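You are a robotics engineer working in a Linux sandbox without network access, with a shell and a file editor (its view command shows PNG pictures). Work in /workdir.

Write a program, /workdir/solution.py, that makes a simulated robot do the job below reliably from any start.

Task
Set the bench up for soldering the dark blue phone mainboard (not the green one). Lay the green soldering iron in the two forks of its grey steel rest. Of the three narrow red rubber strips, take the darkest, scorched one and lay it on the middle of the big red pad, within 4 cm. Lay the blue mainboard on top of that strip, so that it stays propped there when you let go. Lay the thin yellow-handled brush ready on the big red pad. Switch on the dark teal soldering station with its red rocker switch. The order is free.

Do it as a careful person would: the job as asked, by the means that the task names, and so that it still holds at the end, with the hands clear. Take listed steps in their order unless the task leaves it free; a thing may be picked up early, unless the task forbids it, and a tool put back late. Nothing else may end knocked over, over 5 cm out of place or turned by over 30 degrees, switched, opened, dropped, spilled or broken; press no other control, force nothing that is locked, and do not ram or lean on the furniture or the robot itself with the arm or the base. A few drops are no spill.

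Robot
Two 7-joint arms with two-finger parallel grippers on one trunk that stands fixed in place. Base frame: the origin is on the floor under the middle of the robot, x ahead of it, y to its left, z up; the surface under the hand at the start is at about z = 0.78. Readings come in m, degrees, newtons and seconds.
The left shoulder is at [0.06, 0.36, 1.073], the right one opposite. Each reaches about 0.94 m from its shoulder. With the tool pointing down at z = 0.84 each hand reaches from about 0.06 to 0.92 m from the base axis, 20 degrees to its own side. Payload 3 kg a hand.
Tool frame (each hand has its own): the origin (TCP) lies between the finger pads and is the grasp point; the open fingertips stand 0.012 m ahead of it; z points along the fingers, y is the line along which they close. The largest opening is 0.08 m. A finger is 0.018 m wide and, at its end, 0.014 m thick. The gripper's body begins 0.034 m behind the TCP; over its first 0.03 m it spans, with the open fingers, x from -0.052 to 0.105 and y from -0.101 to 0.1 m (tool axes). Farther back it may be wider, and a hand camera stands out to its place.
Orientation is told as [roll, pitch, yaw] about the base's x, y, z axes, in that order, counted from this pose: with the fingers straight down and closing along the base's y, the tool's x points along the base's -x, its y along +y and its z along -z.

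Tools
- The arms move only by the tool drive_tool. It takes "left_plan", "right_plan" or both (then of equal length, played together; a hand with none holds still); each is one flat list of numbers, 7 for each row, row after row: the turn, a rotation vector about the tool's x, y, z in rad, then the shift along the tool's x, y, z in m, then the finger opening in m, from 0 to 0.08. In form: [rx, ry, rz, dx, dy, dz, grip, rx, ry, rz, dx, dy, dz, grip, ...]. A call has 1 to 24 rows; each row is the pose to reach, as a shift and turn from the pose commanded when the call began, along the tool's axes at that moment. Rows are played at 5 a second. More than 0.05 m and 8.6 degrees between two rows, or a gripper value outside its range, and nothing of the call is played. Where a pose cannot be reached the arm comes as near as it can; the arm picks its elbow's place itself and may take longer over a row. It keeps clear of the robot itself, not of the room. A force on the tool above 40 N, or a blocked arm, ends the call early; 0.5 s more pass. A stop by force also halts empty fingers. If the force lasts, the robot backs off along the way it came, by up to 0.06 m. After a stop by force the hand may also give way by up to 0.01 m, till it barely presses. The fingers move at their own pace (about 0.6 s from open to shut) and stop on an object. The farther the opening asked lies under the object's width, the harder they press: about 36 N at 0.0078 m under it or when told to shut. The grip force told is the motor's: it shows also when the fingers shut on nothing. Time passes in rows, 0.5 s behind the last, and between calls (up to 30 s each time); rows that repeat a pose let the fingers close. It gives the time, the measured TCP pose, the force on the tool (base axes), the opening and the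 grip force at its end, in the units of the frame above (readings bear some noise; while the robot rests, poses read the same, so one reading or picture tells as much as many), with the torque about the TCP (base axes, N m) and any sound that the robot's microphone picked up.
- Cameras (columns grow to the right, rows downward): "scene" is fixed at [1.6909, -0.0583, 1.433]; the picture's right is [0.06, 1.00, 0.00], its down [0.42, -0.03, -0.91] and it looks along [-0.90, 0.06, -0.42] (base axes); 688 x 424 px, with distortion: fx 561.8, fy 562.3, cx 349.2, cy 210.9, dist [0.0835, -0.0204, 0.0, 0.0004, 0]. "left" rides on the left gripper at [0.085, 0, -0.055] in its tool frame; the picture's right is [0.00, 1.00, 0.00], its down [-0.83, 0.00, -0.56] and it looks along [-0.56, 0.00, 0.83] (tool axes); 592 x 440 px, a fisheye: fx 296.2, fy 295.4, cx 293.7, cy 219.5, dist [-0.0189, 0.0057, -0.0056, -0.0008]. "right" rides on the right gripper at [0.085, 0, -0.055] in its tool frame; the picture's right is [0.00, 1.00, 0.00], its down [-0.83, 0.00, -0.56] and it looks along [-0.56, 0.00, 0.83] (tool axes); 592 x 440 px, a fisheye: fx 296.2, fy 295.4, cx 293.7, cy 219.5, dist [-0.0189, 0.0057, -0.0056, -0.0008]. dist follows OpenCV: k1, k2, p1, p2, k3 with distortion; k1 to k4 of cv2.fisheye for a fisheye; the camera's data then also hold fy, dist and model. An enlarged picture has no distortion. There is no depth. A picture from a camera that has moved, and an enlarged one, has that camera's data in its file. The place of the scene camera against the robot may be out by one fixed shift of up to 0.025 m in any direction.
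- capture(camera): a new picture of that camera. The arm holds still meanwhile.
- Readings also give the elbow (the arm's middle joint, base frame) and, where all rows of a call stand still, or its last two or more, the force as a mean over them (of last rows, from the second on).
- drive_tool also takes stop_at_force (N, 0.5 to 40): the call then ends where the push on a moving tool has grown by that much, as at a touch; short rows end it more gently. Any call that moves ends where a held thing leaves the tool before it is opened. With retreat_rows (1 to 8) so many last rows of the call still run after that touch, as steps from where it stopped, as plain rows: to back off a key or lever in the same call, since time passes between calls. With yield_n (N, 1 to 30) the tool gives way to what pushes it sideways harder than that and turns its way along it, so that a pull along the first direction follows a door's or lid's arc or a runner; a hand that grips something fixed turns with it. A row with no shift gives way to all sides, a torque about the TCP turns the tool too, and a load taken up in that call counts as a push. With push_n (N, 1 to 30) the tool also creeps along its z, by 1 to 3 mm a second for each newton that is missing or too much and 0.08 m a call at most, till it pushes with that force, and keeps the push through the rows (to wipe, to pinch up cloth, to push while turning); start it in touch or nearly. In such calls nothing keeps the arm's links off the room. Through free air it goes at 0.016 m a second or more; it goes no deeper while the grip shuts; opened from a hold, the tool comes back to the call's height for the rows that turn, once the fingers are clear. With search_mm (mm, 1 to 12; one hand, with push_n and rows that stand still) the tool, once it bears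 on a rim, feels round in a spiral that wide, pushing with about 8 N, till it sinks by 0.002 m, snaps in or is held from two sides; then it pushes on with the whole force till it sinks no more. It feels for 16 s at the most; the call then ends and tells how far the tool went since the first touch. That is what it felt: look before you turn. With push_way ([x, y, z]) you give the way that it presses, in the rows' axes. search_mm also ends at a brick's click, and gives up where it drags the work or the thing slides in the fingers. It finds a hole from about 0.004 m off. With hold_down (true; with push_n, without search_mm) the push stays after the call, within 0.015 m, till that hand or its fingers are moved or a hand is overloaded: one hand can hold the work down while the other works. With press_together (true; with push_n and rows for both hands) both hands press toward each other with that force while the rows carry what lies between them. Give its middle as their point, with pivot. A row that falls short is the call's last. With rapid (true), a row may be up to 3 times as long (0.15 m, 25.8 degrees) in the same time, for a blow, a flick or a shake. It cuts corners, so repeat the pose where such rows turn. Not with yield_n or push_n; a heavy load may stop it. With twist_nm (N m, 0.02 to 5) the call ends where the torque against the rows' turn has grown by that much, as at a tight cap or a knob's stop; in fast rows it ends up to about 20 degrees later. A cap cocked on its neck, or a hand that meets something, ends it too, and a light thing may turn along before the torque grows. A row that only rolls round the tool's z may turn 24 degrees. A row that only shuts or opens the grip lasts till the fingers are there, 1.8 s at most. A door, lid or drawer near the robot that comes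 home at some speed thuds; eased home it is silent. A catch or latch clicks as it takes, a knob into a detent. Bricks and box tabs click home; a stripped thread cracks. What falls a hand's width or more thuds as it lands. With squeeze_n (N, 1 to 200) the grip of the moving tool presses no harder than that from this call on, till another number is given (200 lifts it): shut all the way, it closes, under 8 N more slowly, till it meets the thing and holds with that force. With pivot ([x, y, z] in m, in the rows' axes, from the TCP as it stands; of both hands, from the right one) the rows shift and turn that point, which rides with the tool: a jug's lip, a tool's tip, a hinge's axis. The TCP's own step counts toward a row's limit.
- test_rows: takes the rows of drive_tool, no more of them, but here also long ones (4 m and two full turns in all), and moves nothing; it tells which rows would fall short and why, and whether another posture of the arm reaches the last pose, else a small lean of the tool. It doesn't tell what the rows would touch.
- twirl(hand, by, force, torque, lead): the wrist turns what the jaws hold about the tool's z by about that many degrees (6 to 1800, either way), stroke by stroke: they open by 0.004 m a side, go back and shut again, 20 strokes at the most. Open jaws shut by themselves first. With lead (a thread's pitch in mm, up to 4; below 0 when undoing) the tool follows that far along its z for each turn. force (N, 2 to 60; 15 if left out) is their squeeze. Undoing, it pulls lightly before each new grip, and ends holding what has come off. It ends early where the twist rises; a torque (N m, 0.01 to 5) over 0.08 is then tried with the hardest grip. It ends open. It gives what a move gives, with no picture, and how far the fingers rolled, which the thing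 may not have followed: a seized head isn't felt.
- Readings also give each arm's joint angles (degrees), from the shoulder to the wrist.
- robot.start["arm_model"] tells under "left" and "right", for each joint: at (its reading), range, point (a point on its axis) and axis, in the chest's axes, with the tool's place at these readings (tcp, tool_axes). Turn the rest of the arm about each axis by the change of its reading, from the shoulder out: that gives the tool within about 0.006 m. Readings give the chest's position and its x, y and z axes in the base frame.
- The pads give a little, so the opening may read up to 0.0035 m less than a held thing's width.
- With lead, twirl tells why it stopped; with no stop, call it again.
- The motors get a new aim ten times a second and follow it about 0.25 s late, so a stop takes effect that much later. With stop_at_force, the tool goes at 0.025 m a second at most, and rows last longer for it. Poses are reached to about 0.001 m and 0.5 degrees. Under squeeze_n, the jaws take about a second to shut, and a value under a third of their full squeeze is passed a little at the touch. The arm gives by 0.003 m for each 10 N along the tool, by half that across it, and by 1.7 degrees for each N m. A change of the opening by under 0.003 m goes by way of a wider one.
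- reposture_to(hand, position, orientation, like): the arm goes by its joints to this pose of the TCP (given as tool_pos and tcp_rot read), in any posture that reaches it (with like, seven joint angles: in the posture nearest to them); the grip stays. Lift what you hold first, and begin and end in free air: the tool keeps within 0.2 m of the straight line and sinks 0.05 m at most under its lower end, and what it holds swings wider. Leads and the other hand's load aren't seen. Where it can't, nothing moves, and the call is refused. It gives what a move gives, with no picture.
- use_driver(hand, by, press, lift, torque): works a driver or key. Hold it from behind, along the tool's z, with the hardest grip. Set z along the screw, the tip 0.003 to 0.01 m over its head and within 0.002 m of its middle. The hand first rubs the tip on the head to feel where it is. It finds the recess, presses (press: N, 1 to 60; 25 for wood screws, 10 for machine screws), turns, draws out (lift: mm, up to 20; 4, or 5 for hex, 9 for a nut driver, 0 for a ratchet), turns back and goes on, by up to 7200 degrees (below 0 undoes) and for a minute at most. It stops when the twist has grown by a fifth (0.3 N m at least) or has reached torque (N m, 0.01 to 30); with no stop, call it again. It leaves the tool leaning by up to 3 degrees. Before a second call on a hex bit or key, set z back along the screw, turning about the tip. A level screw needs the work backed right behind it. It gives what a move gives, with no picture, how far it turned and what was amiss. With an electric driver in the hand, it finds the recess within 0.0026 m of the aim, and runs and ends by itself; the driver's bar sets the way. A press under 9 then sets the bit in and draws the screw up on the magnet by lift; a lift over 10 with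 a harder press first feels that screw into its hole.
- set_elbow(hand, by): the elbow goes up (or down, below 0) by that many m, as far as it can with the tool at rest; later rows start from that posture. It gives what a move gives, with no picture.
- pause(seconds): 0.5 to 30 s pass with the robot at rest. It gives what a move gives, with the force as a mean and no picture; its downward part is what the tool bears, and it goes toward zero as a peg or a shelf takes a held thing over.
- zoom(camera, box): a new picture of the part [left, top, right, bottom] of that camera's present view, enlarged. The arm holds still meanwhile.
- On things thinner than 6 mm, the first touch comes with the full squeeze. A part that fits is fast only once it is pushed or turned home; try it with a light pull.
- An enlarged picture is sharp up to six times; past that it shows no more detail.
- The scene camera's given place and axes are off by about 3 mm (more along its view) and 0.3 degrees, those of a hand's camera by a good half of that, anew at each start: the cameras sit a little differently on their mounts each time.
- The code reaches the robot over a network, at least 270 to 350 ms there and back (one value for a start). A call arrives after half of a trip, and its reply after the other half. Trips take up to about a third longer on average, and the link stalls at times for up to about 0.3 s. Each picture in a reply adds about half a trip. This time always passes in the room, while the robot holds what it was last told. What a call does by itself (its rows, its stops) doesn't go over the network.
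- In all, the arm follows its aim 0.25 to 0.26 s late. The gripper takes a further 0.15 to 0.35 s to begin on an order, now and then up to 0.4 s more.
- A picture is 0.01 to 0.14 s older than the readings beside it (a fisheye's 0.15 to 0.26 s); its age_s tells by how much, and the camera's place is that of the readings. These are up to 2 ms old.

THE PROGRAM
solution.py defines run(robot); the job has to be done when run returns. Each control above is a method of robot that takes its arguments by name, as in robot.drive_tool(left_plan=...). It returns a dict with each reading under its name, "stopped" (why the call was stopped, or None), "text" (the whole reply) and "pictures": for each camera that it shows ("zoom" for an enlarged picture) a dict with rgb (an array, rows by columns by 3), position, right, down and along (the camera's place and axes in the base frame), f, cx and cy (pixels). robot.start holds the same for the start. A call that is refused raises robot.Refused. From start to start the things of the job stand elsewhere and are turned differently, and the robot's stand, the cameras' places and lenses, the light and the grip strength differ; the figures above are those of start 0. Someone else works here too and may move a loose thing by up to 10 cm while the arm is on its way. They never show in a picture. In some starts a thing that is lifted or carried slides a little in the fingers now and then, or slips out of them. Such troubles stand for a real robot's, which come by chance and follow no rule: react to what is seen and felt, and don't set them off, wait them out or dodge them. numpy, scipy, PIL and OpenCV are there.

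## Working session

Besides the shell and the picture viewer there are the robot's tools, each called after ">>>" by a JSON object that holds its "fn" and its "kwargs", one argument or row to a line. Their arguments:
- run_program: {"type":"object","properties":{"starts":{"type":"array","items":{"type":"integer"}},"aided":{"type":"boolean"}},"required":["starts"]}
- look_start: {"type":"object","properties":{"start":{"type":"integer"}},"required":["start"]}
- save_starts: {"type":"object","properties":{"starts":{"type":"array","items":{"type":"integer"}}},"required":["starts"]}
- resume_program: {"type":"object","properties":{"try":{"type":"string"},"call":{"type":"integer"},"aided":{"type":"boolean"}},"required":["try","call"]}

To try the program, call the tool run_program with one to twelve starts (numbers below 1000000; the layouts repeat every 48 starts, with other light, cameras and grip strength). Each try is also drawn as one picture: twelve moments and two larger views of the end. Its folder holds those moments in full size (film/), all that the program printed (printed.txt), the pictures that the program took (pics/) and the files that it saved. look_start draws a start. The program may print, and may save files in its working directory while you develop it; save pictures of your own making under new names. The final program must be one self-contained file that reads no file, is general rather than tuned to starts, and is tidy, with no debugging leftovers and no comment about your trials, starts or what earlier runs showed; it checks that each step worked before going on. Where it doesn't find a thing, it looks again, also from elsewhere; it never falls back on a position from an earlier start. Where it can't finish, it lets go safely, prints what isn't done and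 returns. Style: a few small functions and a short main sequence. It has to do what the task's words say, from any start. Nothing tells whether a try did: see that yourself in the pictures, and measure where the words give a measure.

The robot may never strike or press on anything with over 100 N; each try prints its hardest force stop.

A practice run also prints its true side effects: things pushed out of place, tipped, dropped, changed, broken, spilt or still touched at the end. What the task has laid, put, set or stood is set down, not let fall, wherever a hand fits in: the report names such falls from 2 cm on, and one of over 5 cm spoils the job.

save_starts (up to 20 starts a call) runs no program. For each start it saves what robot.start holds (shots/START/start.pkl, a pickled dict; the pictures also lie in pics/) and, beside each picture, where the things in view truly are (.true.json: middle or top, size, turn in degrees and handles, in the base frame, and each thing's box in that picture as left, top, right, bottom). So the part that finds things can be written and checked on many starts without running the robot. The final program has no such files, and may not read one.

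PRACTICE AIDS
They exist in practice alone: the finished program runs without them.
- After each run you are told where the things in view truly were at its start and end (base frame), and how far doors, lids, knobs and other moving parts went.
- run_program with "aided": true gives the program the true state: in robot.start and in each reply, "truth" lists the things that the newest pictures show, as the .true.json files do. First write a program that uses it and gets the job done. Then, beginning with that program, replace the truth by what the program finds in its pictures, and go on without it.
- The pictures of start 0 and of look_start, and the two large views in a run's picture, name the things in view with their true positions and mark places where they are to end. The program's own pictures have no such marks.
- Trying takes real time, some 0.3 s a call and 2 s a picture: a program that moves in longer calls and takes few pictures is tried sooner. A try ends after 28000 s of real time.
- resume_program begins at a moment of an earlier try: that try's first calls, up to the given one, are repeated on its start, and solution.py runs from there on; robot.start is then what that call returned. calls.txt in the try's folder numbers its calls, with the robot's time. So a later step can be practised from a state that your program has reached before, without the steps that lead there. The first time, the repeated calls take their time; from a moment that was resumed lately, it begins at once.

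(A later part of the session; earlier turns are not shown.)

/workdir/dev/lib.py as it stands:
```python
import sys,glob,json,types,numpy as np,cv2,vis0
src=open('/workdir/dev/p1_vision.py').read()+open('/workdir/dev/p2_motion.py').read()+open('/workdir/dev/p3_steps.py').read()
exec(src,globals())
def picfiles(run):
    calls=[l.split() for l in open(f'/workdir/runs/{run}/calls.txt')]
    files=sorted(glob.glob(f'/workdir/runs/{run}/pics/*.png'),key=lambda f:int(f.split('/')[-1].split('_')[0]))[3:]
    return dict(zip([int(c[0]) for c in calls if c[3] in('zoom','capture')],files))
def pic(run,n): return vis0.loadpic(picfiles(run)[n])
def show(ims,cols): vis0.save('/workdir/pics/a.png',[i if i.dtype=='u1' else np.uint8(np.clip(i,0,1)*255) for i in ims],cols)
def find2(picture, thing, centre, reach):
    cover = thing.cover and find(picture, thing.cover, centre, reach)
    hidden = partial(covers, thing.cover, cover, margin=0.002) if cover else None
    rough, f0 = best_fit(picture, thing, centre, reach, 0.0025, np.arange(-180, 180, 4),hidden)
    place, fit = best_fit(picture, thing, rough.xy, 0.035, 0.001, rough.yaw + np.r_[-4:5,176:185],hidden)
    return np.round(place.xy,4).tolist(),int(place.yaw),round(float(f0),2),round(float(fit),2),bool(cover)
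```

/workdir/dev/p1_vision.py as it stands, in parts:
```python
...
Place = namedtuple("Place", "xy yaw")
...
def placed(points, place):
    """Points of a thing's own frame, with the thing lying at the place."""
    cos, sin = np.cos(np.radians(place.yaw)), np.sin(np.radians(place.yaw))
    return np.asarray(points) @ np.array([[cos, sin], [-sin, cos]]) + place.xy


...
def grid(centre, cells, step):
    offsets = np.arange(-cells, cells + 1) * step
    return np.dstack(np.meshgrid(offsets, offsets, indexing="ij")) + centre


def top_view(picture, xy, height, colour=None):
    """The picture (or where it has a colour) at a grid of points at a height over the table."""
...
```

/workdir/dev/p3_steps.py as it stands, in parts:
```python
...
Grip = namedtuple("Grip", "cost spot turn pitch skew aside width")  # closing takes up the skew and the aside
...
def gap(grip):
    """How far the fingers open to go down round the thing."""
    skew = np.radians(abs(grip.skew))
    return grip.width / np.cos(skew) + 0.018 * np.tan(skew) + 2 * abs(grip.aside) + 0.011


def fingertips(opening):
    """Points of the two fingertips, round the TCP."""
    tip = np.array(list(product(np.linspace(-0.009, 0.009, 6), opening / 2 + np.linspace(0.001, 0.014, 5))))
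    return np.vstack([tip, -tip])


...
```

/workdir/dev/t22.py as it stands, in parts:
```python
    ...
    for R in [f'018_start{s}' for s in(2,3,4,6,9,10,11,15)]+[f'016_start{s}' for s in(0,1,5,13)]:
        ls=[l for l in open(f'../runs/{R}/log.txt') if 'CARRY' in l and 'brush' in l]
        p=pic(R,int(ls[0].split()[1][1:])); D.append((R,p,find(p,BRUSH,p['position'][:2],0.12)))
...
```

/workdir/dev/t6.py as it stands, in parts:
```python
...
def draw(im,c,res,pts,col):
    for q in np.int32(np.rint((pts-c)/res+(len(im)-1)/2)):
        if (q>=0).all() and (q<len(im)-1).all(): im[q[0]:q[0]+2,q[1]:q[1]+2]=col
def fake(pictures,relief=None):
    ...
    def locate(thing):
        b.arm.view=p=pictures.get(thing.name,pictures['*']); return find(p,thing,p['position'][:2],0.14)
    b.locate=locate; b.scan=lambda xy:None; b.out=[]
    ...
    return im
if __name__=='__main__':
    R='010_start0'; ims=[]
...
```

>>> {"fn": "run_program", "kwargs": {
  "starts": [2,3,4,6,7,8,12,14],
  "aided": true
}}

```text
start 2: the program ran to its end; ended at 364 s after 137 calls; force stops 0; side effects: none; picture: runs/021_start2/film.png
truly, at the start (base frame, m): soldering iron middle [0.321, -0.047, 0.795], turned -101.0 degrees; iron rest top [0.347, -0.205, 0.804], turned -90.0 degrees; scorched rubber block middle [0.409, 0.145, 0.787], turned 0.0 degrees; red soldering pad middle [0.372, 0.02, 0.785], turned -92.0 degrees; blue phone mainboard middle [0.41, 0.094, 0.79], turned 2.0 degrees; yellow flux brush middle [0.828, 0.335, 0.784], turned -119.0 degrees; soldering station switch middle [0.606, -0.168, 0.83], turned to -12.0 degrees (shut -12.0, open 12.0); flux jar lid middle [0.6, 0.14, 0.801], turned -90.0 degrees; charger switch middle [0.54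, 0.525, 0.987], turned to -12.0 degrees (shut -12.0, open 12.0); tan supply lead middle [0.415, 0.328, 0.845]; board brush middle [0.591, 0.289, 0.786], turned -82.0 degrees; white supply lead middle [0.401, 0.33, 0.844]; flux jar middle [0.6, 0.14, 0.791], turned -90.0 degrees; beige supply lead middle [0.409, 0.338, 0.84]; solder mask jar lid middle [0.71, 0.185, 0.805], turned -90.0 degrees; broken display piece middle [0.498, 0.225, 0.781], turned 0.0 degrees
truly, at the end (base frame, m): soldering iron middle [0.345, -0.19, 0.811], turned -91.0 degrees; iron rest top [0.347, -0.205, 0.804], turned -90.0 degrees; scorched rubber block middle [0.342, 0.017, 0.792], turned -92.0 degrees; red soldering pad middle [0.372, 0.019, 0.785], turned -92.0 degrees; blue phone mainboard middle [0.338, 0.021, 0.798], turned 87.0 degrees; yellow flux brush middle [0.371, 0.111, 0.792], turned -1.0 degrees; soldering station switch middle [0.606, -0.168, 0.83], turned to 11.9 degrees (shut -12.0, open 12.0); long rubber block middle [0.417, 0.175, 0.787], turned 0.0 degrees; white ear tip middle [0.482, 0.101, 0.789], turned -87.0 degrees; earbud cell middle [0.475, 0.104, 0.785], turned -100.0 degrees; tan supply lead middle [0.415, 0.328, 0.845]; taped sensor middle [0.475, 0.092, 0.785], turned -94.0 degrees; white earbud middle [0.47, 0.069, 0.791], turned -102.0 degrees; white supply lead middle [0.401, 0.33, 0.844]; charging board middle [0.353, 0.214, 0.781], turned -28.0 degrees; loudspeaker module middle [0.396, 0.246, 0.785], turned -28.0 degrees
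truly, parts that move: soldering station switch turns from -12 (shut) to 12 (open) degrees: -12 at the start, -12 to 11.9 on the way, 11.9 at the end; charger switch turns from -12 (shut) to 12 (open) degrees: -12 at the start, -12 to -12 on the way, -12 at the end; temperature dial turns from 0 (shut) to 240 (open) degrees: 120 at the start, 120 to 120 on the way, 120 at the end; middle mat lid turns from 0 (shut) to 130 (open) degrees: -0 at the start, -0 to -0 on the way, -0 at the end; right mat lid turns from 0 (shut) to 130 (open) degrees: -0 at the start, -0 to -0 on the way, -0 at the end; left mat lid turns from 0 (shut) to 130 (open) degrees: -0 at the start, -0 to -0 on the way, -0 at the end; curing box lid turns from 0 (shut) to 100 (open) degrees: -0 at the start, -0 to -0 on the way, -0 at the end; tweezers arm turns from 0 (shut) to 5 (open) degrees: -0 at the start, -0 to -0 on the way, -0 at the end
The bench is set up.

start 3: the program ran to its end; ended at 450 s after 176 calls; force stops 0; side effects: none; picture: runs/021_start3/film.png
truly, at the start (base frame, m): soldering iron middle [0.321, 0.053, 0.795], turned -101.0 degrees; iron rest top [0.347, -0.105, 0.804], turned -90.0 degrees; scorched rubber block middle [0.409, 0.245, 0.787], turned 0.0 degrees; red soldering pad middle [0.372, 0.12, 0.785], turned -92.0 degrees; blue phone mainboard middle [0.396, 0.2, 0.79], turned 91.0 degrees; yellow flux brush middle [0.835, 0.531, 0.784], turned -51.0 degrees; soldering station switch middle [0.606, -0.068, 0.83], turned to -12.0 degrees (shut -12.0, open 12.0); tan supply lead middle [0.415, 0.428, 0.845]; white supply lead middle [0.401, 0.43, 0.844]; beige supply lead middle [0.409, 0.438, 0.84]; red supply lead middle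 [0.388, 0.44, 0.832]; charger switch middle [0.54, 0.625, 0.987], turned to -12.0 degrees (shut -12.0, open 12.0); black jack adapter middle [0.492, 0.364, 0.783], turned -98.0 degrees; broken display piece middle [0.498, 0.325, 0.781], turned 0.0 degrees; earbud case lid middle [0.368, 0.466, 0.823], turned to -0.0 degrees (shut 0.0, open 105.0); long rubber block middle [0.417, 0.275, 0.787], turned 0.0 degrees
truly, at the end (base frame, m): soldering iron middle [0.343, -0.091, 0.811], turned -91.0 degrees; iron rest top [0.347, -0.105, 0.804], turned -90.0 degrees; scorched rubber block middle [0.361, 0.146, 0.792], turned 19.0 degrees; red soldering pad middle [0.372, 0.119, 0.785], turned -92.0 degrees; blue phone mainboard middle [0.36, 0.145, 0.798], turned -161.0 degrees; yellow flux brush middle [0.364, 0.21, 0.792], turned 0.0 degrees; soldering station switch middle [0.606, -0.068, 0.83], turned to 11.9 degrees (shut -12.0, open 12.0); white earbud middle [0.47, 0.169, 0.791], turned -102.0 degrees; white ear tip middle [0.483, 0.202, 0.789], turned -87.0 degrees; earpiece speaker middle [0.457, 0.155, 0.789], turned -65.0 degrees; earbud cell middle [0.476, 0.204, 0.785], turned -101.0 degrees; taped sensor middle [0.475, 0.192, 0.785], turned -94.0 degrees; long rubber block middle [0.418, 0.275, 0.787], turned 0.0 degrees; plastic pry stick middle [0.478, 0.143, 0.79], turned -28.0 degrees; silicone work mat middle [0.415, 0.134, 0.784], turned -92.0 degrees; large shield can middle [0.505, 0.209, 0.784], turned -75.0 degrees
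truly, parts that move: soldering station switch turns from -12 (shut) to 12 (open) degrees: -12 at the start, -12 to 11.9 on the way, 11.9 at the end; charger switch turns from -12 (shut) to 12 (open) degrees: -12 at the start, -12 to -12 on the way, -12 at the end; earbud case lid turns from 0 (shut) to 105 (open) degrees: -0 at the start, -0 to -0 on the way, -0 at the end; temperature dial turns from 0 (shut) to 240 (open) degrees: 120 at the start, 120 to 120 on the way, 120 at the end; curing box lid turns from 0 (shut) to 100 (open) degrees: -0 at the start, -0 to -0 on the way, -0 at the end; right mat lid turns from 0 (shut) to 130 (open) degrees: -0 at the start, -0 to -0 on the way, -0 at the end; middle mat lid turns from 0 (shut) to 130 (open) degrees: -0 at the start, -0 to -0 on the way, -0 at the end; curing box button slides from 0 (shut) to 2 (open) mm: -0 at the start, -0 to -0 on the way, -0 at the end
The bench is set up.

start 4: the program ran to its end; ended at 381 s after 149 calls; force stops 0; side effects: mask brush was pushed out of place; picture: runs/021_start4/film.png
truly, at the start (base frame, m): soldering iron middle [0.321, -0.047, 0.795], turned -101.0 degrees; iron rest top [0.347, -0.205, 0.804], turned -90.0 degrees; scorched rubber block middle [0.409, 0.145, 0.787], turned 0.0 degrees; red soldering pad middle [0.372, 0.02, 0.785], turned -92.0 degrees; blue phone mainboard middle [0.376, 0.081, 0.79], turned -4.0 degrees; yellow flux brush middle [0.645, 0.3, 0.784], turned -88.0 degrees; soldering station switch middle [0.606, -0.168, 0.83], turned to -12.0 degrees (shut -12.0, open 12.0); flux jar lid middle [0.6, 0.14, 0.801], turned -90.0 degrees; tan supply lead middle [0.415, 0.328, 0.845]; flux jar middle [0.6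, 0.14, 0.791], turned -90.0 degrees; camera bracket middle [0.506, 0.151, 0.784], turned -92.0 degrees; white supply lead middle [0.401, 0.33, 0.844]; fan rotor middle [0.585, -0.43, 0.847], turned to -0.0 degrees (shut 0.0, open 360.0); broken display piece middle [0.498, 0.225, 0.781], turned 0.0 degrees; beige supply lead middle [0.409, 0.338, 0.84]; large shield can middle [0.505, 0.109, 0.784], turned -75.0 degrees
truly, at the end (base frame, m): soldering iron middle [0.343, -0.19, 0.811], turned -89.0 degrees; iron rest top [0.347, -0.205, 0.804], turned -90.0 degrees; scorched rubber block middle [0.343, 0.03, 0.792], turned 79.0 degrees; red soldering pad middle [0.372, 0.019, 0.785], turned -92.0 degrees; blue phone mainboard middle [0.341, 0.029, 0.798], turned -100.0 degrees; yellow flux brush middle [0.37, 0.109, 0.792], turned 179.0 degrees; soldering station switch middle [0.606, -0.168, 0.83], turned to 11.8 degrees (shut -12.0, open 12.0); long rubber block middle [0.417, 0.175, 0.787], turned 0.0 degrees; white ear tip middle [0.482, 0.102, 0.789], turned -87.0 degrees; earbud cell middle [0.475, 0.104, 0.785], turned -101.0 degrees; tan supply lead middle [0.415, 0.328, 0.845]; taped sensor middle [0.475, 0.092, 0.785], turned -94.0 degrees; white earbud middle [0.47, 0.069, 0.791], turned -102.0 degrees; white supply lead middle [0.401, 0.33, 0.844]; charging board middle [0.353, 0.214, 0.781], turned -28.0 degrees; camera bracket middle [0.506, 0.151, 0.784], turned -92.0 degrees
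truly, parts that move: soldering station switch turns from -12 (shut) to 12 (open) degrees: -12 at the start, -12 to 12 on the way, 11.8 at the end; fan rotor turns from 0 (shut) to 360 (open) degrees: -0 at the start, -0 to -0 on the way, -0 at the end; temperature dial turns from 0 (shut) to 240 (open) degrees: 120 at the start, 120 to 120 on the way, 120 at the end; middle mat lid turns from 0 (shut) to 130 (open) degrees: -0 at the start, -0 to -0 on the way, -0 at the end; right mat lid turns from 0 (shut) to 130 (open) degrees: -0 at the start, -0 to -0 on the way, -0 at the end; left mat lid turns from 0 (shut) to 130 (open) degrees: -0 at the start, -0 to -0 on the way, -0 at the end; curing box lid turns from 0 (shut) to 100 (open) degrees: -0 at the start, -0 to -0 on the way, -0 at the end; tweezers arm turns from 0 (shut) to 5 (open) degrees: -0 at the start, -0 to -0 on the way, -0 at the end
The bench is set up.

start 6: the program ran to its end; ended at 709 s after 285 calls; force stops 0; side effects: none; picture: runs/021_start6/film.png
truly, at the start (base frame, m): soldering iron middle [0.321, -0.047, 0.795], turned -101.0 degrees; iron rest top [0.347, -0.205, 0.804], turned -90.0 degrees; scorched rubber block middle [0.409, 0.145, 0.787], turned 0.0 degrees; red soldering pad middle [0.372, 0.02, 0.785], turned -92.0 degrees; blue phone mainboard middle [0.369, 0.105, 0.79], turned -7.0 degrees; yellow flux brush middle [0.772, 0.119, 0.784], turned 78.0 degrees; soldering station switch middle [0.606, -0.168, 0.83], turned to -12.0 degrees (shut -12.0, open 12.0); fan rotor middle [0.585, -0.43, 0.847], turned to -0.0 degrees (shut 0.0, open 360.0); fume fan middle [0.57, -0.43, 0.842], turned -90.0 degrees; curing box cord middle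 [0.607, -0.339, 0.792]; fume fan switch middle [0.545, -0.465, 0.796], turned to -12.0 degrees (shut -12.0, open 12.0); fume fan cord middle [0.671, -0.427, 0.799]; solder mask jar lid middle [0.71, 0.185, 0.805], turned -90.0 degrees; flux jar lid middle [0.6, 0.14, 0.801], turned -90.0 degrees; fume fan plug middle [0.757, -0.425, 0.81], turned -90.0 degrees; curing box button middle [0.417, -0.352, 0.811], slid to -0.0 (shut 0.0, open 0.002)
truly, at the end (base frame, m): soldering iron middle [0.343, -0.188, 0.811], turned -89.0 degrees; iron rest top [0.347, -0.205, 0.804], turned -90.0 degrees; scorched rubber block middle [0.345, 0.027, 0.792], turned 80.0 degrees; red soldering pad middle [0.373, 0.018, 0.785], turned -92.0 degrees; blue phone mainboard middle [0.411, 0.036, 0.79], turned -95.0 degrees; yellow flux brush middle [0.374, 0.099, 0.792], turned 9.0 degrees; soldering station switch middle [0.606, -0.168, 0.83], turned to 12.0 degrees (shut -12.0, open 12.0); white earbud middle [0.47, 0.069, 0.791], turned -102.0 degrees; white ear tip middle [0.483, 0.101, 0.789], turned -87.0 degrees; earpiece speaker middle [0.458, 0.055, 0.789], turned -66.0 degrees; earbud cell middle [0.475, 0.104, 0.785], turned -101.0 degrees; taped sensor middle [0.475, 0.092, 0.785], turned -94.0 degrees; plastic pry stick middle [0.477, 0.043, 0.79], turned -28.0 degrees; silicone work mat middle [0.415, 0.034, 0.784], turned -92.0 degrees; long rubber block middle [0.418, 0.175, 0.787], turned 0.0 degrees; square lithium cell middle [0.503, 0.068, 0.785], turned -70.0 degrees
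truly, parts that move: soldering station switch turns from -12 (shut) to 12 (open) degrees: -12 at the start, -12 to 12 on the way, 12 at the end; fan rotor turns from 0 (shut) to 360 (open) degrees: -0 at the start, -0 to -0 on the way, -0 at the end; fume fan switch turns from -12 (shut) to 12 (open) degrees: -12 at the start, -12 to -12 on the way, -12 at the end; curing box button slides from 0 (shut) to 2 (open) mm: -0 at the start, -0 to -0 on the way, -0 at the end; charger switch turns from -12 (shut) to 12 (open) degrees: -12 at the start, -12 to -12 on the way, -12 at the end; temperature dial turns from 0 (shut) to 240 (open) degrees: 120 at the start, 120 to 120 on the way, 120 at the end; middle mat lid turns from 0 (shut) to 130 (open) degrees: -0 at the start, -0 to -0 on the way, -0 at the end; right mat lid turns from 0 (shut) to 130 (open) degrees: -0 at the start, -0 to -0 on the way, -0 at the end
board_on_strip: stopped in row 5 (left hand): the held thing left the tool; the commanded pose is now the measured one
board_on_strip: the fingers did not close well on the blue mainboard
board_on_strip: a finger came down on something at the blue mainboard
board_on_strip: a finger came down on something at the blue mainboard
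board_on_strip: a finger came down on something at the blue mainboard
board_on_strip: a finger came down on something at the blue mainboard
board_on_strip: a finger came down on something at the blue mainboard
board_on_strip: a finger came down on something at the blue mainboard
board_on_strip: a finger came down on something at the blue mainboard
board_on_strip: a finger came down on something at the blue mainboard
board_on_strip: a finger came down on something at the blue mainboard
board_on_strip: a finger came down on something at the blue mainboard
board_on_strip: a finger came down on something at the blue mainboard
board_on_strip: a finger came down on something at the blue mainboard
board_on_strip: a finger came down on something at the blue mainboard
board_on_strip: a finger came down on something at the blue mainboard
Not done: board on strip

start 7: the program ran to its end; ended at 369 s after 140 calls; force stops 0; side effects: none; picture: runs/021_start7/film.png
truly, at the start (base frame, m): soldering iron middle [0.321, 0.003, 0.795], turned -101.0 degrees; iron rest top [0.347, -0.155, 0.804], turned -90.0 degrees; scorched rubber block middle [0.409, 0.195, 0.787], turned 0.0 degrees; red soldering pad middle [0.372, 0.07, 0.785], turned -92.0 degrees; blue phone mainboard middle [0.37, 0.144, 0.79], turned 44.0 degrees; yellow flux brush middle [0.762, 0.201, 0.784], turned 91.0 degrees; soldering station switch middle [0.606, -0.118, 0.83], turned to -12.0 degrees (shut -12.0, open 12.0); soldering station plug middle [0.757, -0.195, 0.81], turned -90.0 degrees; curing box plug middle [0.757, -0.285, 0.81], turned -90.0 degrees; soldering station cord middle [0.674, -0.18, 0.799]; temperature dial middle [0.614, -0.067, 0.839], turned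 to 120.0 degrees (shut 0.0, open 240.0); charger switch middle [0.54, 0.575, 0.987], turned to -12.0 degrees (shut -12.0, open 12.0); curing box cord middle [0.607, -0.289, 0.792]; fume fan middle [0.57, -0.38, 0.842], turned -90.0 degrees; flux jar lid middle [0.6, 0.19, 0.801], turned -90.0 degrees; solder mask jar lid middle [0.71, 0.235, 0.805], turned -90.0 degrees
truly, at the end (base frame, m): soldering iron middle [0.346, -0.142, 0.811], turned -91.0 degrees; iron rest top [0.347, -0.155, 0.804], turned -90.0 degrees; scorched rubber block middle [0.343, 0.059, 0.792], turned -81.0 degrees; red soldering pad middle [0.372, 0.069, 0.785], turned -92.0 degrees; blue phone mainboard middle [0.339, 0.069, 0.798], turned 100.0 degrees; yellow flux brush middle [0.379, 0.147, 0.792], turned 178.0 degrees; soldering station switch middle [0.606, -0.118, 0.83], turned to 11.8 degrees (shut -12.0, open 12.0); long rubber block middle [0.417, 0.225, 0.787], turned 0.0 degrees; white ear tip middle [0.482, 0.152, 0.789], turned -87.0 degrees; earbud cell middle [0.475, 0.154, 0.785], turned -101.0 degrees; white earbud middle [0.47, 0.119, 0.791], turned -102.0 degrees; taped sensor middle [0.475, 0.142, 0.785], turned -94.0 degrees; earpiece speaker middle [0.457, 0.106, 0.789], turned -65.0 degrees; camera bracket middle [0.506, 0.201, 0.784], turned -92.0 degrees; large shield can middle [0.505, 0.159, 0.784], turned -75.0 degrees; plastic pry stick middle [0.477, 0.093, 0.79], turned -28.0 degrees
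truly, parts that move: soldering station switch turns from -12 (shut) to 12 (open) degrees: -12 at the start, -12 to 11.9 on the way, 11.8 at the end; temperature dial turns from 0 (shut) to 240 (open) degrees: 120 at the start, 120 to 120 on the way, 120 at the end; charger switch turns from -12 (shut) to 12 (open) degrees: -12 at the start, -12 to -12 on the way, -12 at the end; heating plate dial turns from 0 (shut) to 240 (open) degrees: 0 at the start, 0 to 0 on the way, 0 at the end; right mat lid turns from 0 (shut) to 130 (open) degrees: -0 at the start, -0 to -0 on the way, -0 at the end; middle mat lid turns from 0 (shut) to 130 (open) degrees: -0 at the start, -0 to -0 on the way, -0 at the end; curing box lid turns from 0 (shut) to 100 (open) degrees: -0 at the start, -0 to -0 on the way, -0 at the end; tweezers arm turns from 0 (shut) to 5 (open) degrees: -0 at the start, -0 to -0 on the way, -0 at the end
The bench is set up.

start 8: the program ran to its end; ended at 398 s after 157 calls; force stops 0; side effects: tweezers was pushed out of place; driver red was pushed out of place; picture: runs/021_start8/film.png
truly, at the start (base frame, m): soldering iron middle [0.371, -0.097, 0.795], turned -101.0 degrees; iron rest top [0.397, -0.255, 0.804], turned -90.0 degrees; scorched rubber block middle [0.459, 0.095, 0.787], turned 0.0 degrees; red soldering pad middle [0.422, -0.03, 0.785], turned -92.0 degrees; blue phone mainboard middle [0.432, 0.05, 0.79], turned 20.0 degrees; yellow flux brush middle [0.695, 0.25, 0.784], turned -88.0 degrees; soldering station switch middle [0.656, -0.218, 0.83], turned to -12.0 degrees (shut -12.0, open 12.0); curing box lid middle [0.484, -0.321, 0.815], turned to -0.0 degrees (shut 0.0, open 100.0);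 fan rotor middle [0.635, -0.48, 0.847], turned to -0.0 degrees (shut 0.0, open 360.0); curing box button middle [0.467, -0.402, 0.811], slid to -0.0 (shut 0.0, open 0.002); tan supply lead middle [0.465, 0.278, 0.845]; flux jar lid middle [0.65, 0.09, 0.801], turned -90.0 degrees; UV curing box middle [0.485, -0.339, 0.795], turned -90.0 degrees; white supply lead middle [0.451, 0.28, 0.844]; beige supply lead middle [0.459, 0.288, 0.84]; soldering iron cord middle [0.548, -0.273, 0.784]
truly, at the end (base frame, m): soldering iron middle [0.396, -0.242, 0.811], turned -89.0 degrees; iron rest top [0.397, -0.255, 0.804], turned -90.0 degrees; scorched rubber block middle [0.402, -0.05, 0.792], turned 11.0 degrees; red soldering pad middle [0.422, -0.03, 0.785], turned -92.0 degrees; blue phone mainboard middle [0.403, -0.051, 0.798], turned 12.0 degrees; yellow flux brush middle [0.424, 0.05, 0.792], turned -171.0 degrees; soldering station switch middle [0.656, -0.218, 0.83], turned to 12.0 degrees (shut -12.0, open 12.0); white ear tip middle [0.533, 0.051, 0.789], turned -87.0 degrees; white earbud middle [0.52, 0.019, 0.791], turned -102.0 degrees; earbud cell middle [0.525, 0.054, 0.785], turned -100.0 degrees; taped sensor middle [0.525, 0.042, 0.785], turned -94.0 degrees; long rubber block middle [0.467, 0.125, 0.787], turned 0.0 degrees; earpiece speaker middle [0.507, 0.006, 0.789], turned -66.0 degrees; plastic pry stick middle [0.527, -0.007, 0.79], turned -28.0 degrees; large shield can middle [0.555, 0.058, 0.784], turned -75.0 degrees; camera bracket middle [0.556, 0.1, 0.784], turned -92.0 degrees
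truly, parts that move: soldering station switch turns from -12 (shut) to 12 (open) degrees: -12 at the start, -12 to 12 on the way, 12 at the end; curing box lid turns from 0 (shut) to 100 (open) degrees: -0 at the start, -0 to -0 on the way, -0 at the end; fan rotor turns from 0 (shut) to 360 (open) degrees: -0 at the start, -0 to -0 on the way, -0 at the end; curing box button slides from 0 (shut) to 2 (open) mm: -0 at the start, -0 to -0 on the way, -0 at the end; temperature dial turns from 0 (shut) to 240 (open) degrees: 120 at the start, 120 to 120 on the way, 120 at the end; tweezers arm turns from 0 (shut) to 5 (open) degrees: -0 at the start, -0 to -0 on the way, -0 at the end; left mat lid turns from 0 (shut) to 130 (open) degrees: -0 at the start, -0 to -0 on the way, -0 at the end; middle mat lid turns from 0 (shut) to 130 (open) degrees: -0 at the start, -0 to -0 on the way, -0 at the end
strip_on_pad: stopped in row 6 (left hand): the held thing left the tool; the commanded pose is now the measured one
The bench is set up.

start 12: the program ran to its end; ended at 369 s after 143 calls; force stops 0; side effects: none; picture: runs/021_start12/film.png
truly, at the start (base frame, m): soldering iron middle [0.371, -0.047, 0.795], turned -101.0 degrees; iron rest top [0.397, -0.205, 0.804], turned -90.0 degrees; scorched rubber block middle [0.459, 0.145, 0.787], turned 0.0 degrees; red soldering pad middle [0.422, 0.02, 0.785], turned -92.0 degrees; blue phone mainboard middle [0.462, 0.089, 0.79], turned 166.0 degrees; yellow flux brush middle [0.695, 0.3, 0.784], turned -88.0 degrees; soldering station switch middle [0.656, -0.168, 0.83], turned to -12.0 degrees (shut -12.0, open 12.0); charger switch middle [0.59, 0.525, 0.987], turned to -12.0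 degrees (shut -12.0, open 12.0); curing box lid middle [0.484, -0.271, 0.815], turned to -0.0 degrees (shut 0.0, open 100.0); tan supply lead middle [0.465, 0.328, 0.845]; soldering iron cord middle [0.548, -0.223, 0.784]; temperature dial middle [0.664, -0.117, 0.839], turned to 120.0 degrees (shut 0.0, open 240.0); curing box button middle [0.467, -0.352, 0.811], slid to -0.0 (shut 0.0, open 0.002); UV curing box middle [0.485, -0.289, 0.795], turned -90.0 degrees; paper warranty label middle [0.513, -0.18, 0.783], its own corners [[0.496, -0.167, 0.784], [0.513, -0.202, 0.78], [0.531, -0.194, 0.781], [0.514, -0.158, 0.784]], 100% lying open; beige supply lead middle [0.459, 0.338, 0.84]
truly, at the end (base frame, m): soldering iron middle [0.39, -0.191, 0.811], turned -89.0 degrees; iron rest top [0.397, -0.205, 0.804], turned -90.0 degrees; scorched rubber block middle [0.394, 0.02, 0.792], turned -91.0 degrees; red soldering pad middle [0.422, 0.02, 0.785], turned -92.0 degrees; blue phone mainboard middle [0.39, 0.019, 0.798], turned 88.0 degrees; yellow flux brush middle [0.423, 0.098, 0.792], turned 9.0 degrees; soldering station switch middle [0.656, -0.168, 0.83], turned to 12.0 degrees (shut -12.0, open 12.0); white earbud middle [0.52, 0.069, 0.791], turned -102.0 degrees; white ear tip middle [0.532, 0.102, 0.789], turned -87.0 degrees; earpiece speaker middle [0.507, 0.056, 0.789], turned -67.0 degrees; earbud cell middle [0.525, 0.104, 0.785], turned -100.0 degrees; taped sensor middle [0.525, 0.092, 0.785], turned -94.0 degrees; plastic pry stick middle [0.527, 0.043, 0.79], turned -28.0 degrees; silicone work mat middle [0.464, 0.034, 0.784], turned -92.0 degrees; square lithium cell middle [0.553, 0.068, 0.785], turned -70.0 degrees; long rubber block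 middle [0.467, 0.175, 0.787], turned 0.0 degrees
truly, parts that move: soldering station switch turns from -12 (shut) to 12 (open) degrees: -12 at the start, -12 to 12 on the way, 12 at the end; charger switch turns from -12 (shut) to 12 (open) degrees: -12 at the start, -12 to -12 on the way, -12 at the end; curing box lid turns from 0 (shut) to 100 (open) degrees: -0 at the start, -0 to -0 on the way, -0 at the end; temperature dial turns from 0 (shut) to 240 (open) degrees: 120 at the start, 120 to 120 on the way, 120 at the end; curing box button slides from 0 (shut) to 2 (open) mm: -0 at the start, -0 to -0 on the way, -0 at the end; tweezers arm turns from 0 (shut) to 5 (open) degrees: -0 at the start, -0 to -0 on the way, -0 at the end; middle mat lid turns from 0 (shut) to 130 (open) degrees: -0 at the start, -0 to -0 on the way, -0 at the end; right mat lid turns from 0 (shut) to 130 (open) degrees: -0 at the start, -0 to -0 on the way, -0 at the end
The bench is set up.

start 14: the program ran to its end; ended at 383 s after 158 calls; force stops 0; side effects: none; picture: runs/021_start14/film.png
truly, at the start (base frame, m): soldering iron middle [0.371, -0.047, 0.795], turned -101.0 degrees; iron rest top [0.397, -0.205, 0.804], turned -90.0 degrees; scorched rubber block middle [0.459, 0.145, 0.787], turned 0.0 degrees; red soldering pad middle [0.422, 0.02, 0.785], turned -92.0 degrees; blue phone mainboard middle [0.393, 0.102, 0.79], turned 57.0 degrees; yellow flux brush middle [0.691, 0.262, 0.784], turned 90.0 degrees; soldering station switch middle [0.656, -0.168, 0.83], turned to -12.0 degrees (shut -12.0, open 12.0); fan rotor middle [0.635, -0.43, 0.847], turned to -0.0 degrees (shut 0.0, open 360.0); tan supply lead middle [0.465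, 0.328, 0.845]; white supply lead middle [0.451, 0.33, 0.844]; curing box lid middle [0.484, -0.271, 0.815], turned to -0.0 degrees (shut 0.0, open 100.0); beige supply lead middle [0.459, 0.338, 0.84]; temperature dial middle [0.664, -0.117, 0.839], turned to 120.0 degrees (shut 0.0, open 240.0); long rubber block middle [0.467, 0.175, 0.787], turned 0.0 degrees; white earbud middle [0.52, 0.069, 0.791], turned -102.0 degrees; earbud cell middle [0.525, 0.104, 0.785], turned -101.0 degrees
truly, at the end (base frame, m): soldering iron middle [0.393, -0.192, 0.811], turned -91.0 degrees; iron rest top [0.397, -0.205, 0.804], turned -90.0 degrees; scorched rubber block middle [0.393, 0.026, 0.792], turned 79.0 degrees; red soldering pad middle [0.422, 0.019, 0.785], turned -92.0 degrees; blue phone mainboard middle [0.395, 0.026, 0.798], turned 79.0 degrees; yellow flux brush middle [0.421, 0.098, 0.792], turned -172.0 degrees; soldering station switch middle [0.656, -0.168, 0.83], turned to 11.8 degrees (shut -12.0, open 12.0); white earbud middle [0.52, 0.069, 0.791], turned -102.0 degrees; white ear tip middle [0.532, 0.102, 0.789], turned -87.0 degrees; earpiece speaker middle [0.507, 0.055, 0.789], turned -66.0 degrees; earbud cell middle [0.525, 0.104, 0.785], turned -101.0 degrees; taped sensor middle [0.525, 0.092, 0.785], turned -94.0 degrees; plastic pry stick middle [0.527, 0.043, 0.79], turned -28.0 degrees; silicone work mat middle [0.465, 0.034, 0.784], turned -92.0 degrees; long rubber block middle [0.467, 0.175, 0.787], turned 0.0 degrees; square lithium cell middle [0.553, 0.068, 0.785], turned -70.0 degrees
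truly, parts that move: soldering station switch turns from -12 (shut) to 12 (open) degrees: -12 at the start, -12 to 11.9 on the way, 11.8 at the end; fan rotor turns from 0 (shut) to 360 (open) degrees: -0 at the start, -0 to -0 on the way, -0 at the end; curing box lid turns from 0 (shut) to 100 (open) degrees: -0 at the start, -0 to -0 on the way, -0 at the end; temperature dial turns from 0 (shut) to 240 (open) degrees: 120 at the start, 120 to 120 on the way, 120 at the end; heating plate dial turns from 0 (shut) to 240 (open) degrees: 0 at the start, 0 to 0 on the way, 0 at the end; tweezers arm turns from 0 (shut) to 5 (open) degrees: -0 at the start, -0 to -0 on the way, -0 at the end; right mat lid turns from 0 (shut) to 130 (open) degrees: -0 at the start, -0 to -0 on the way, -0 at the end; charger switch turns from -12 (shut) to 12 (open) degrees: -12 at the start, -12 to -12 on the way, -12 at the end
The bench is set up.
```

```bash
cd /workdir; echo "== 8"; grep -v -e "  fit" -e "  at " runs/021_start8/log.txt | cut -c1-170 | sed -n 7,48p; echo "== 4";  grep -v -e "  fit" -e "  at " runs/021_start4/log.txt | cut -c1-170 | grep -A8 "plan yellow"
```

```text
== 8
  98.2 #39 touch [0.3988, -0.2599, 0.8165, -88.7, 0.3] off [1.2, 0.1, 0.5]
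 100.7 #41 jaws 0.0208 0.0208
 115.5 #48   plan scorched strip 2.43 ((0.024, 0.0), 180, 0, 0, 0.0, 0.027)
 115.5 #48   plan scorched strip 1.38 ((0.024, 0.0), 0, 0, 0, 0.0, 0.027)
 115.5 #48   plan blue mainboard 5.44 ((0.0, 0.0), 270, 0, 0, 0.0, 0.063)
 132.2 #53 SLID [0.4125, 0.0938]
 139.8 #57   plan scorched strip 2.32 ((-0.024, 0.0), 0, 0, 0, 0.0, 0.027)
 139.8 #57   plan scorched strip 1.31 ((-0.024, 0.0), 0, 0, 0, 0.0, 0.027)
 139.8 #57   plan blue mainboard 3.02 ((0.0, 0.0), 270, 0, 0, 0.0, 0.063)
 139.8 #57 CARRY left scorched strip 2.32 ((-0.024, 0.0), 0, 0, 0, 0.0, 0.027) [0.39, 0.096, 0.8, -2.0, 0.0] [0.39, -0.017, 0.804, -82.0, 0.0]
 154.3 #61 touch [0.3894, 0.0948, 0.8002, -2.3, 0.2] off [-0.1, -0.8, 0.2]
 156.3 #62 jaws 0 0.0256
 157.7 #63 jaws 0 0.025
 164.7 #66 !! [0.391, -0.0172, 0.8118] [-0.2, 0.2, -82.5] 0.0001 stopped in row 6 (left hand): the held thing left the tool; the commanded pose is now the measured one No
 164.7 #66 PRINT strip_on_pad: stopped in row 6 (left hand): the held thing left the tool; the commanded pose is now the measured one
 176.3 #72   plan scorched strip 5.98 ((0.02, 0.0), 180, 0, 0, 0.0, 0.027)
 176.3 #72   plan scorched strip 0.55 ((0.0, 0.0), 180, 0, 0, 0.0, 0.027)
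 176.3 #72   plan blue mainboard 5.93 ((0.01, 0.0), 180, 0, 0, 0.0, 0.044)
 176.3 #72 CARRY left scorched strip 5.98 ((0.02, 0.0), 180, 0, 0, 0.0, 0.027) [0.378, -0.022, 0.8, -88.0, 0.0] [0.381, -0.054, 0.804, 9.0, 0.0]
 186.8 #75 touch [0.3783, -0.023, 0.8003, -87.8, 0.1] off [0.5, -0.8, 0.3]
 189.3 #76 jaws 0 0.0265
 190.7 #77 jaws 0 0.0259
 199.2 #80 touch [0.3815, -0.0541, 0.8004, 9.2, -0.1] off [0.1, 0.2, -3.6]
 201.6 #82 jaws 0.0359 0.036
 206.5 #85 CARRY left blue mainboard 3.35 ((0.0, 0.0), 270, 0, 0, 0.0, 0.063) [0.424, 0.013, 0.8, -108.0, 0.0] [0.402, -0.05, 0.808, -80.0, 0.0]
 221.3 #89 touch [0.424, 0.012, 0.8003, -107.9, 0.0] off [0.5, -0.5, 0.3]
 224.8 #90 jaws 0 0.0612
 226.3 #91 jaws 0 0.0608
 232.7 #94 touch [0.4024, -0.0502, 0.809, -79.7, -0.1] off [0.4, -0.1, 1.0]
 235.1 #96 jaws 0.0708 0.0707
 271.2 #112   plan yellow brush 4.40 ((0.06, 0.0), 0, 0, 0, 0.0, 0.007)
 271.2 #112 CARRY left yellow brush 4.40 ((0.06, 0.0), 0, 0, 0, 0.0, 0.007) [0.699, 0.191, 0.792, -88.0, 0.0] [0.365, 0.041, 0.8, -171.0, 0.0]
 291.8 #116 touch [0.6979, 0.1904, 0.7924, -88.3, 0.0] off [-0.7, -0.6, 0.4]
 293.7 #117 jaws 0 0.0046
 295.1 #118 jaws 0 0.0045
 307.8 #122 touch [0.3652, 0.0411, 0.8003, -171.1, -0.2] off [0.6, 0.5, 0.3]
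 310.3 #124 jaws 0.0143 0.0146
 328.3 #131 PARKED left [0.48, 0.5, 1.2, 0.1, 0.2] [14.0, -24.0, -27.0, 122.0, -11.0, 81.0, -9.0]
 346.1 #139 camera error right [-0.00048296 -0.00012941]
 363.4 #145 !! [0.6706, -0.2196, 0.8451] [-0.1, 0.0, -0.9] 0.0 stopped in row 10 (right hand): the force on the tool changed by as much as was asked; the commanded pose n
 363.4 #145 touch [0.6706, -0.2196, 0.8451, -0.9, 0.0] off [2.1, -0.9, 0.1]
 375.6 #150 PARKED right [0.48, -0.5, 1.2, -0.1, 0.0] [-8.0, -22.0, -9.0, 122.0, -3.0, 79.0, -15.0]
== 4
 287.1 #117   plan yellow brush 3.89 ((-0.006, 0.0), 0, 0, 0, 0.0, 0.007)
 287.1 #117 CARRY left yellow brush 3.89 ((-0.006, 0.0), 0, 0, 0, 0.0, 0.007) [0.644, 0.307, 0.792, -88.0, 0.0] [0.378, 0.109, 0.8, -181.0, 0.0]
 308.1 #121 touch [0.645, 0.3067, 0.7972, -87.9, 0.1] off [0.7, -0.3, 5.2]
 309.6 #122 jaws 0 0.0068
 311.0 #123 jaws 0 0.0068
 323.4 #127 touch [0.3778, 0.1084, 0.8048, -181.2, -0.1] off [0.2, -0.5, 4.8]
 325.9 #129 jaws 0.0168 0.0166
 354.9 #140 !! [0.62, -0.1672, 0.8453] [-0.2, 0.0, -0.8] 0.0002 stopped in row 10 (left hand): the force on the tool changed by as much as was asked; the commanded pose n
 354.9 #140 touch [0.62, -0.1672, 0.8453, -0.8, 0.0] off [2.0, 0.5, 0.3]
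```

```bash
cd /workdir && echo "== 6"; grep -v -e "  fit" -e "  at " runs/021_start6/log.txt | cut -c1-170 | sed -n 8,62p; grep -c PARKED runs/021_start*/log.txt
```

```text
== 6
 102.5 #41 jaws 0.0209 0.021
 117.3 #48   plan scorched strip 4.73 ((0.024, 0.0), 0, 0, 0, 0.0, 0.027)
 117.3 #48   plan scorched strip 1.42 ((0.02, 0.0), 0, 0, 0, 0.0, 0.027)
 117.3 #48   plan blue mainboard 4.35 ((0.0, 0.0), 270, 0, 0, 0.0, 0.063)
 132.9 #53 SLID [0.3596, 0.1427]
 140.8 #57   plan scorched strip 4.91 ((0.024, 0.0), 0, 0, 0, 0.0, 0.027)
 140.8 #57   plan scorched strip 1.38 ((0.02, 0.0), 0, 0, 0, 0.0, 0.027)
 140.8 #57   plan blue mainboard 2.81 ((0.0, 0.003), 270, 0, 0, 0.0, 0.063)
 140.8 #57 CARRY left blue mainboard 2.81 ((0.0, 0.003), 270, 0, 0, 0.0, 0.063) [0.369, 0.107, 0.8, -98.0, 0.0] [0.427, 0.073, 0.8, -181.0, 0.0]
 153.2 #60 touch [0.3684, 0.1078, 0.8002, -98.1, 0.2] off [-1.0, 0.3, 0.2]
 155.9 #61 jaws 0 0.0613
 157.3 #62 jaws 0 0.0609
 165.1 #65 touch [0.4271, 0.0728, 0.8, -180.8, 0.1] off [0.1, -0.2, 0.0]
 167.6 #67 jaws 0.0709 0.0714
 180.9 #74   plan scorched strip 1.58 ((-0.02, 0.0), 180, 0, 0, 0.0, 0.027)
 180.9 #74   plan scorched strip 1.43 ((-0.024, 0.0), 0, 0, 0, 0.0, 0.027)
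 180.9 #74   plan blue mainboard 4.13 ((0.0, 0.006), 270, 0, 0, 0.0, 0.063)
 180.9 #74 CARRY left scorched strip 1.58 ((-0.02, 0.0), 180, 0, 0, 0.0, 0.027) [0.341, 0.144, 0.8, -182.0, 0.0] [0.34, 0.009, 0.804, -101.0, 0.0]
 192.0 #77 touch [0.3416, 0.1441, 0.8003, -182.0, -0.2] off [0.4, -0.3, 0.3]
 193.4 #78 jaws 0 0.0265
 194.9 #79 jaws 0 0.0256
 202.7 #82 touch [0.3407, 0.0091, 0.8053, -100.9, 0.1] off [0.8, -0.3, 1.3]
 205.2 #84 jaws 0.0356 0.0352
 210.1 #87 CARRY left blue mainboard 1.75 ((0.0, 0.0), 90, 0, 0, 0.0, 0.063) [0.424, 0.068, 0.8, 0.0, 0.0] [0.343, 0.027, 0.808, -11.0, 0.0]
 225.3 #91 touch [0.4236, 0.0682, 0.8003, -0.1, -0.1] off [0.0, -0.1, 0.3]
 226.7 #92 jaws 0 0.0613
 228.2 #93 jaws 0 0.0609
 230.1 #94 !! [0.3991, 0.0537, 0.8294] [-0.1, 0.3, -3.4] 0.0423 stopped in row 5 (left hand): the held thing left the tool; the commanded pose is now the measured one Non
 230.1 #94 PRINT board_on_strip: stopped in row 5 (left hand): the held thing left the tool; the commanded pose is now the measured one
 236.6 #98 jaws 0.01 0.0099
 243.0 #102 CARRY left blue mainboard 2.23 ((0.0, 0.003), 90, 0, 0, 0.0, 0.063) [0.415, 0.053, 0.8, -1.0, 0.0] [0.346, 0.026, 0.808, -11.0, 0.0]
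 252.5 #105 touch [0.4136, 0.0548, 0.8016, -0.6, 0.0] off [-1.0, 2.2, 1.6]
 253.9 #106 jaws 0 0.0621
 255.3 #107 jaws 0 0.0264
 258.3 #109 jaws 0.074 0.0734
 259.9 #110 PRINT board_on_strip: the fingers did not close well on the blue mainboard
 266.1 #114 CARRY left blue mainboard 4.34 ((0.004, 0.0), 0, 0, 0, 0.0, 0.044) [0.41, 0.031, 0.8, -96.0, 0.0] [0.339, 0.024, 0.808, -191.0, 0.0]
 278.6 #118 touch [0.41, 0.0314, 0.8081, -95.8, -0.2] off [-0.2, 0.2, 8.1]
 278.6 #118 PRINT board_on_strip: a finger came down on something at the blue mainboard
 285.0 #122 CARRY left blue mainboard 4.52 ((0.0, 0.009), 90, 0, 0, 0.0, 0.063) [0.42, 0.034, 0.8, -5.0, 0.0] [0.352, 0.025, 0.808, -11.0, 0.0]
 295.9 #125 touch [0.4203, 0.0341, 0.8084, -5.1, -0.1] off [0.7, -0.3, 8.4]
 295.9 #125 PRINT board_on_strip: a finger came down on something at the blue mainboard
 302.2 #129 CARRY left blue mainboard 4.55 ((0.0, 0.009), 270, 0, 0, 0.0, 0.063) [0.421, 0.034, 0.8, -185.0, 0.0] [0.353, 0.025, 0.808, -191.0, 0.0]
 316.8 #133 touch [0.4221, 0.0339, 0.8079, -184.9, -0.1] off [1.5, -0.5, 7.9]
 316.8 #133 PRINT board_on_strip: a finger came down on something at the blue mainboard
 323.6 #137 CARRY left blue mainboard 5.17 ((0.0, 0.0), 90, 0, 0, 0.0, 0.063) [0.412, 0.036, 0.8, -5.0, 0.0] [0.344, 0.027, 0.808, -11.0, 0.0]
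 337.6 #141 touch [0.4109, 0.0369, 0.8088, -5.5, -0.1] off [-0.7, 0.7, 8.8]
 337.6 #141 PRINT board_on_strip: a finger came down on something at the blue mainboard
 344.2 #145 CARRY left blue mainboard 5.12 ((0.0, 0.0), 270, 0, 0, 0.0, 0.063) [0.412, 0.035, 0.8, -185.0, 0.0] [0.344, 0.027, 0.808, -191.0, 0.0]
 359.5 #149 touch [0.4124, 0.036, 0.8094, -185.2, 0.1] off [0.8, 0.8, 9.4]
 359.5 #149 PRINT board_on_strip: a finger came down on something at the blue mainboard
 366.1 #153 CARRY left blue mainboard 5.81 ((0.0, 0.009), 90, 0, 0, 0.0, 0.063) [0.421, 0.034, 0.8, -5.0, 0.0] [0.353, 0.025, 0.808, -11.0, 0.0]
 379.8 #157 touch [0.4216, 0.0348, 0.8083, -5.3, -0.1] off [1.0, 0.4, 8.3]
 379.8 #157 PRINT board_on_strip: a finger came down on something at the blue mainboard
 392.8 #161 PARKED left [0.48, 0.5, 1.2, 0.0, 0.1] [6.0, -23.0, -20.0, 122.0, -8.0, 80.0, -11.0]
runs/021_start12/log.txt:3
runs/021_start14/log.txt:3
runs/021_start2/log.txt:3
runs/021_start3/log.txt:5
runs/021_start4/log.txt:2
runs/021_start6/log.txt:4
runs/021_start7/log.txt:3
runs/021_start8/log.txt:3
```

```bash
cd /workdir/dev && cat > t24.py <<'E'
from t6 import *
import sys
def sheet(items,cols,half=150,res=0.0007):
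    ims=[]
    for R,k,c in items:
        pf=picfiles(R); k=max(q for q in pf if q<=k and 'zoom' in pf[q]); p=pic(R,k); c=p['position'][:2] if c is None else np.array(c)
        im=np.clip(top_view(p,grid(c,half,res),0.008)[0]*1.3,0,1); im=np.uint8(im*255).copy()
        for l in open(f'../runs/{R}/log.txt'):
            if f'#{k} CARRY' in l:
                g=eval('('+l.split('(',1)[1].split(') [')[0]+')'); s,e=[np.array(eval('['+q)) for q in l.strip().split('[')[1:]]
                G=Grip(0,*g); draw(im,c,res,placed(fingertips(gap(G)),Place(s[:2],s[3])),(255,255,0)); draw(im,c,res,placed(fingertips(G.width+.01),Place(e[:2],e[3])),(255,255,255))
        cv2.putText(im,f'{R} #{k}',(4,14),0,0.45,(255,255,255)); ims.append(im)
    show(ims,cols)
if __name__=='__main__':
    a,b='021_start6','021_start8'
    sheet([(a,87,(.39,.03)),(a,102,(.39,.03)),(a,114,(.39,.03)),(b,57,(.43,-.01)),(b,72,(.43,-.01)),(b,85,(.43,-.01))],3,190)
E
python t24.py
```

```text
(no output)
```

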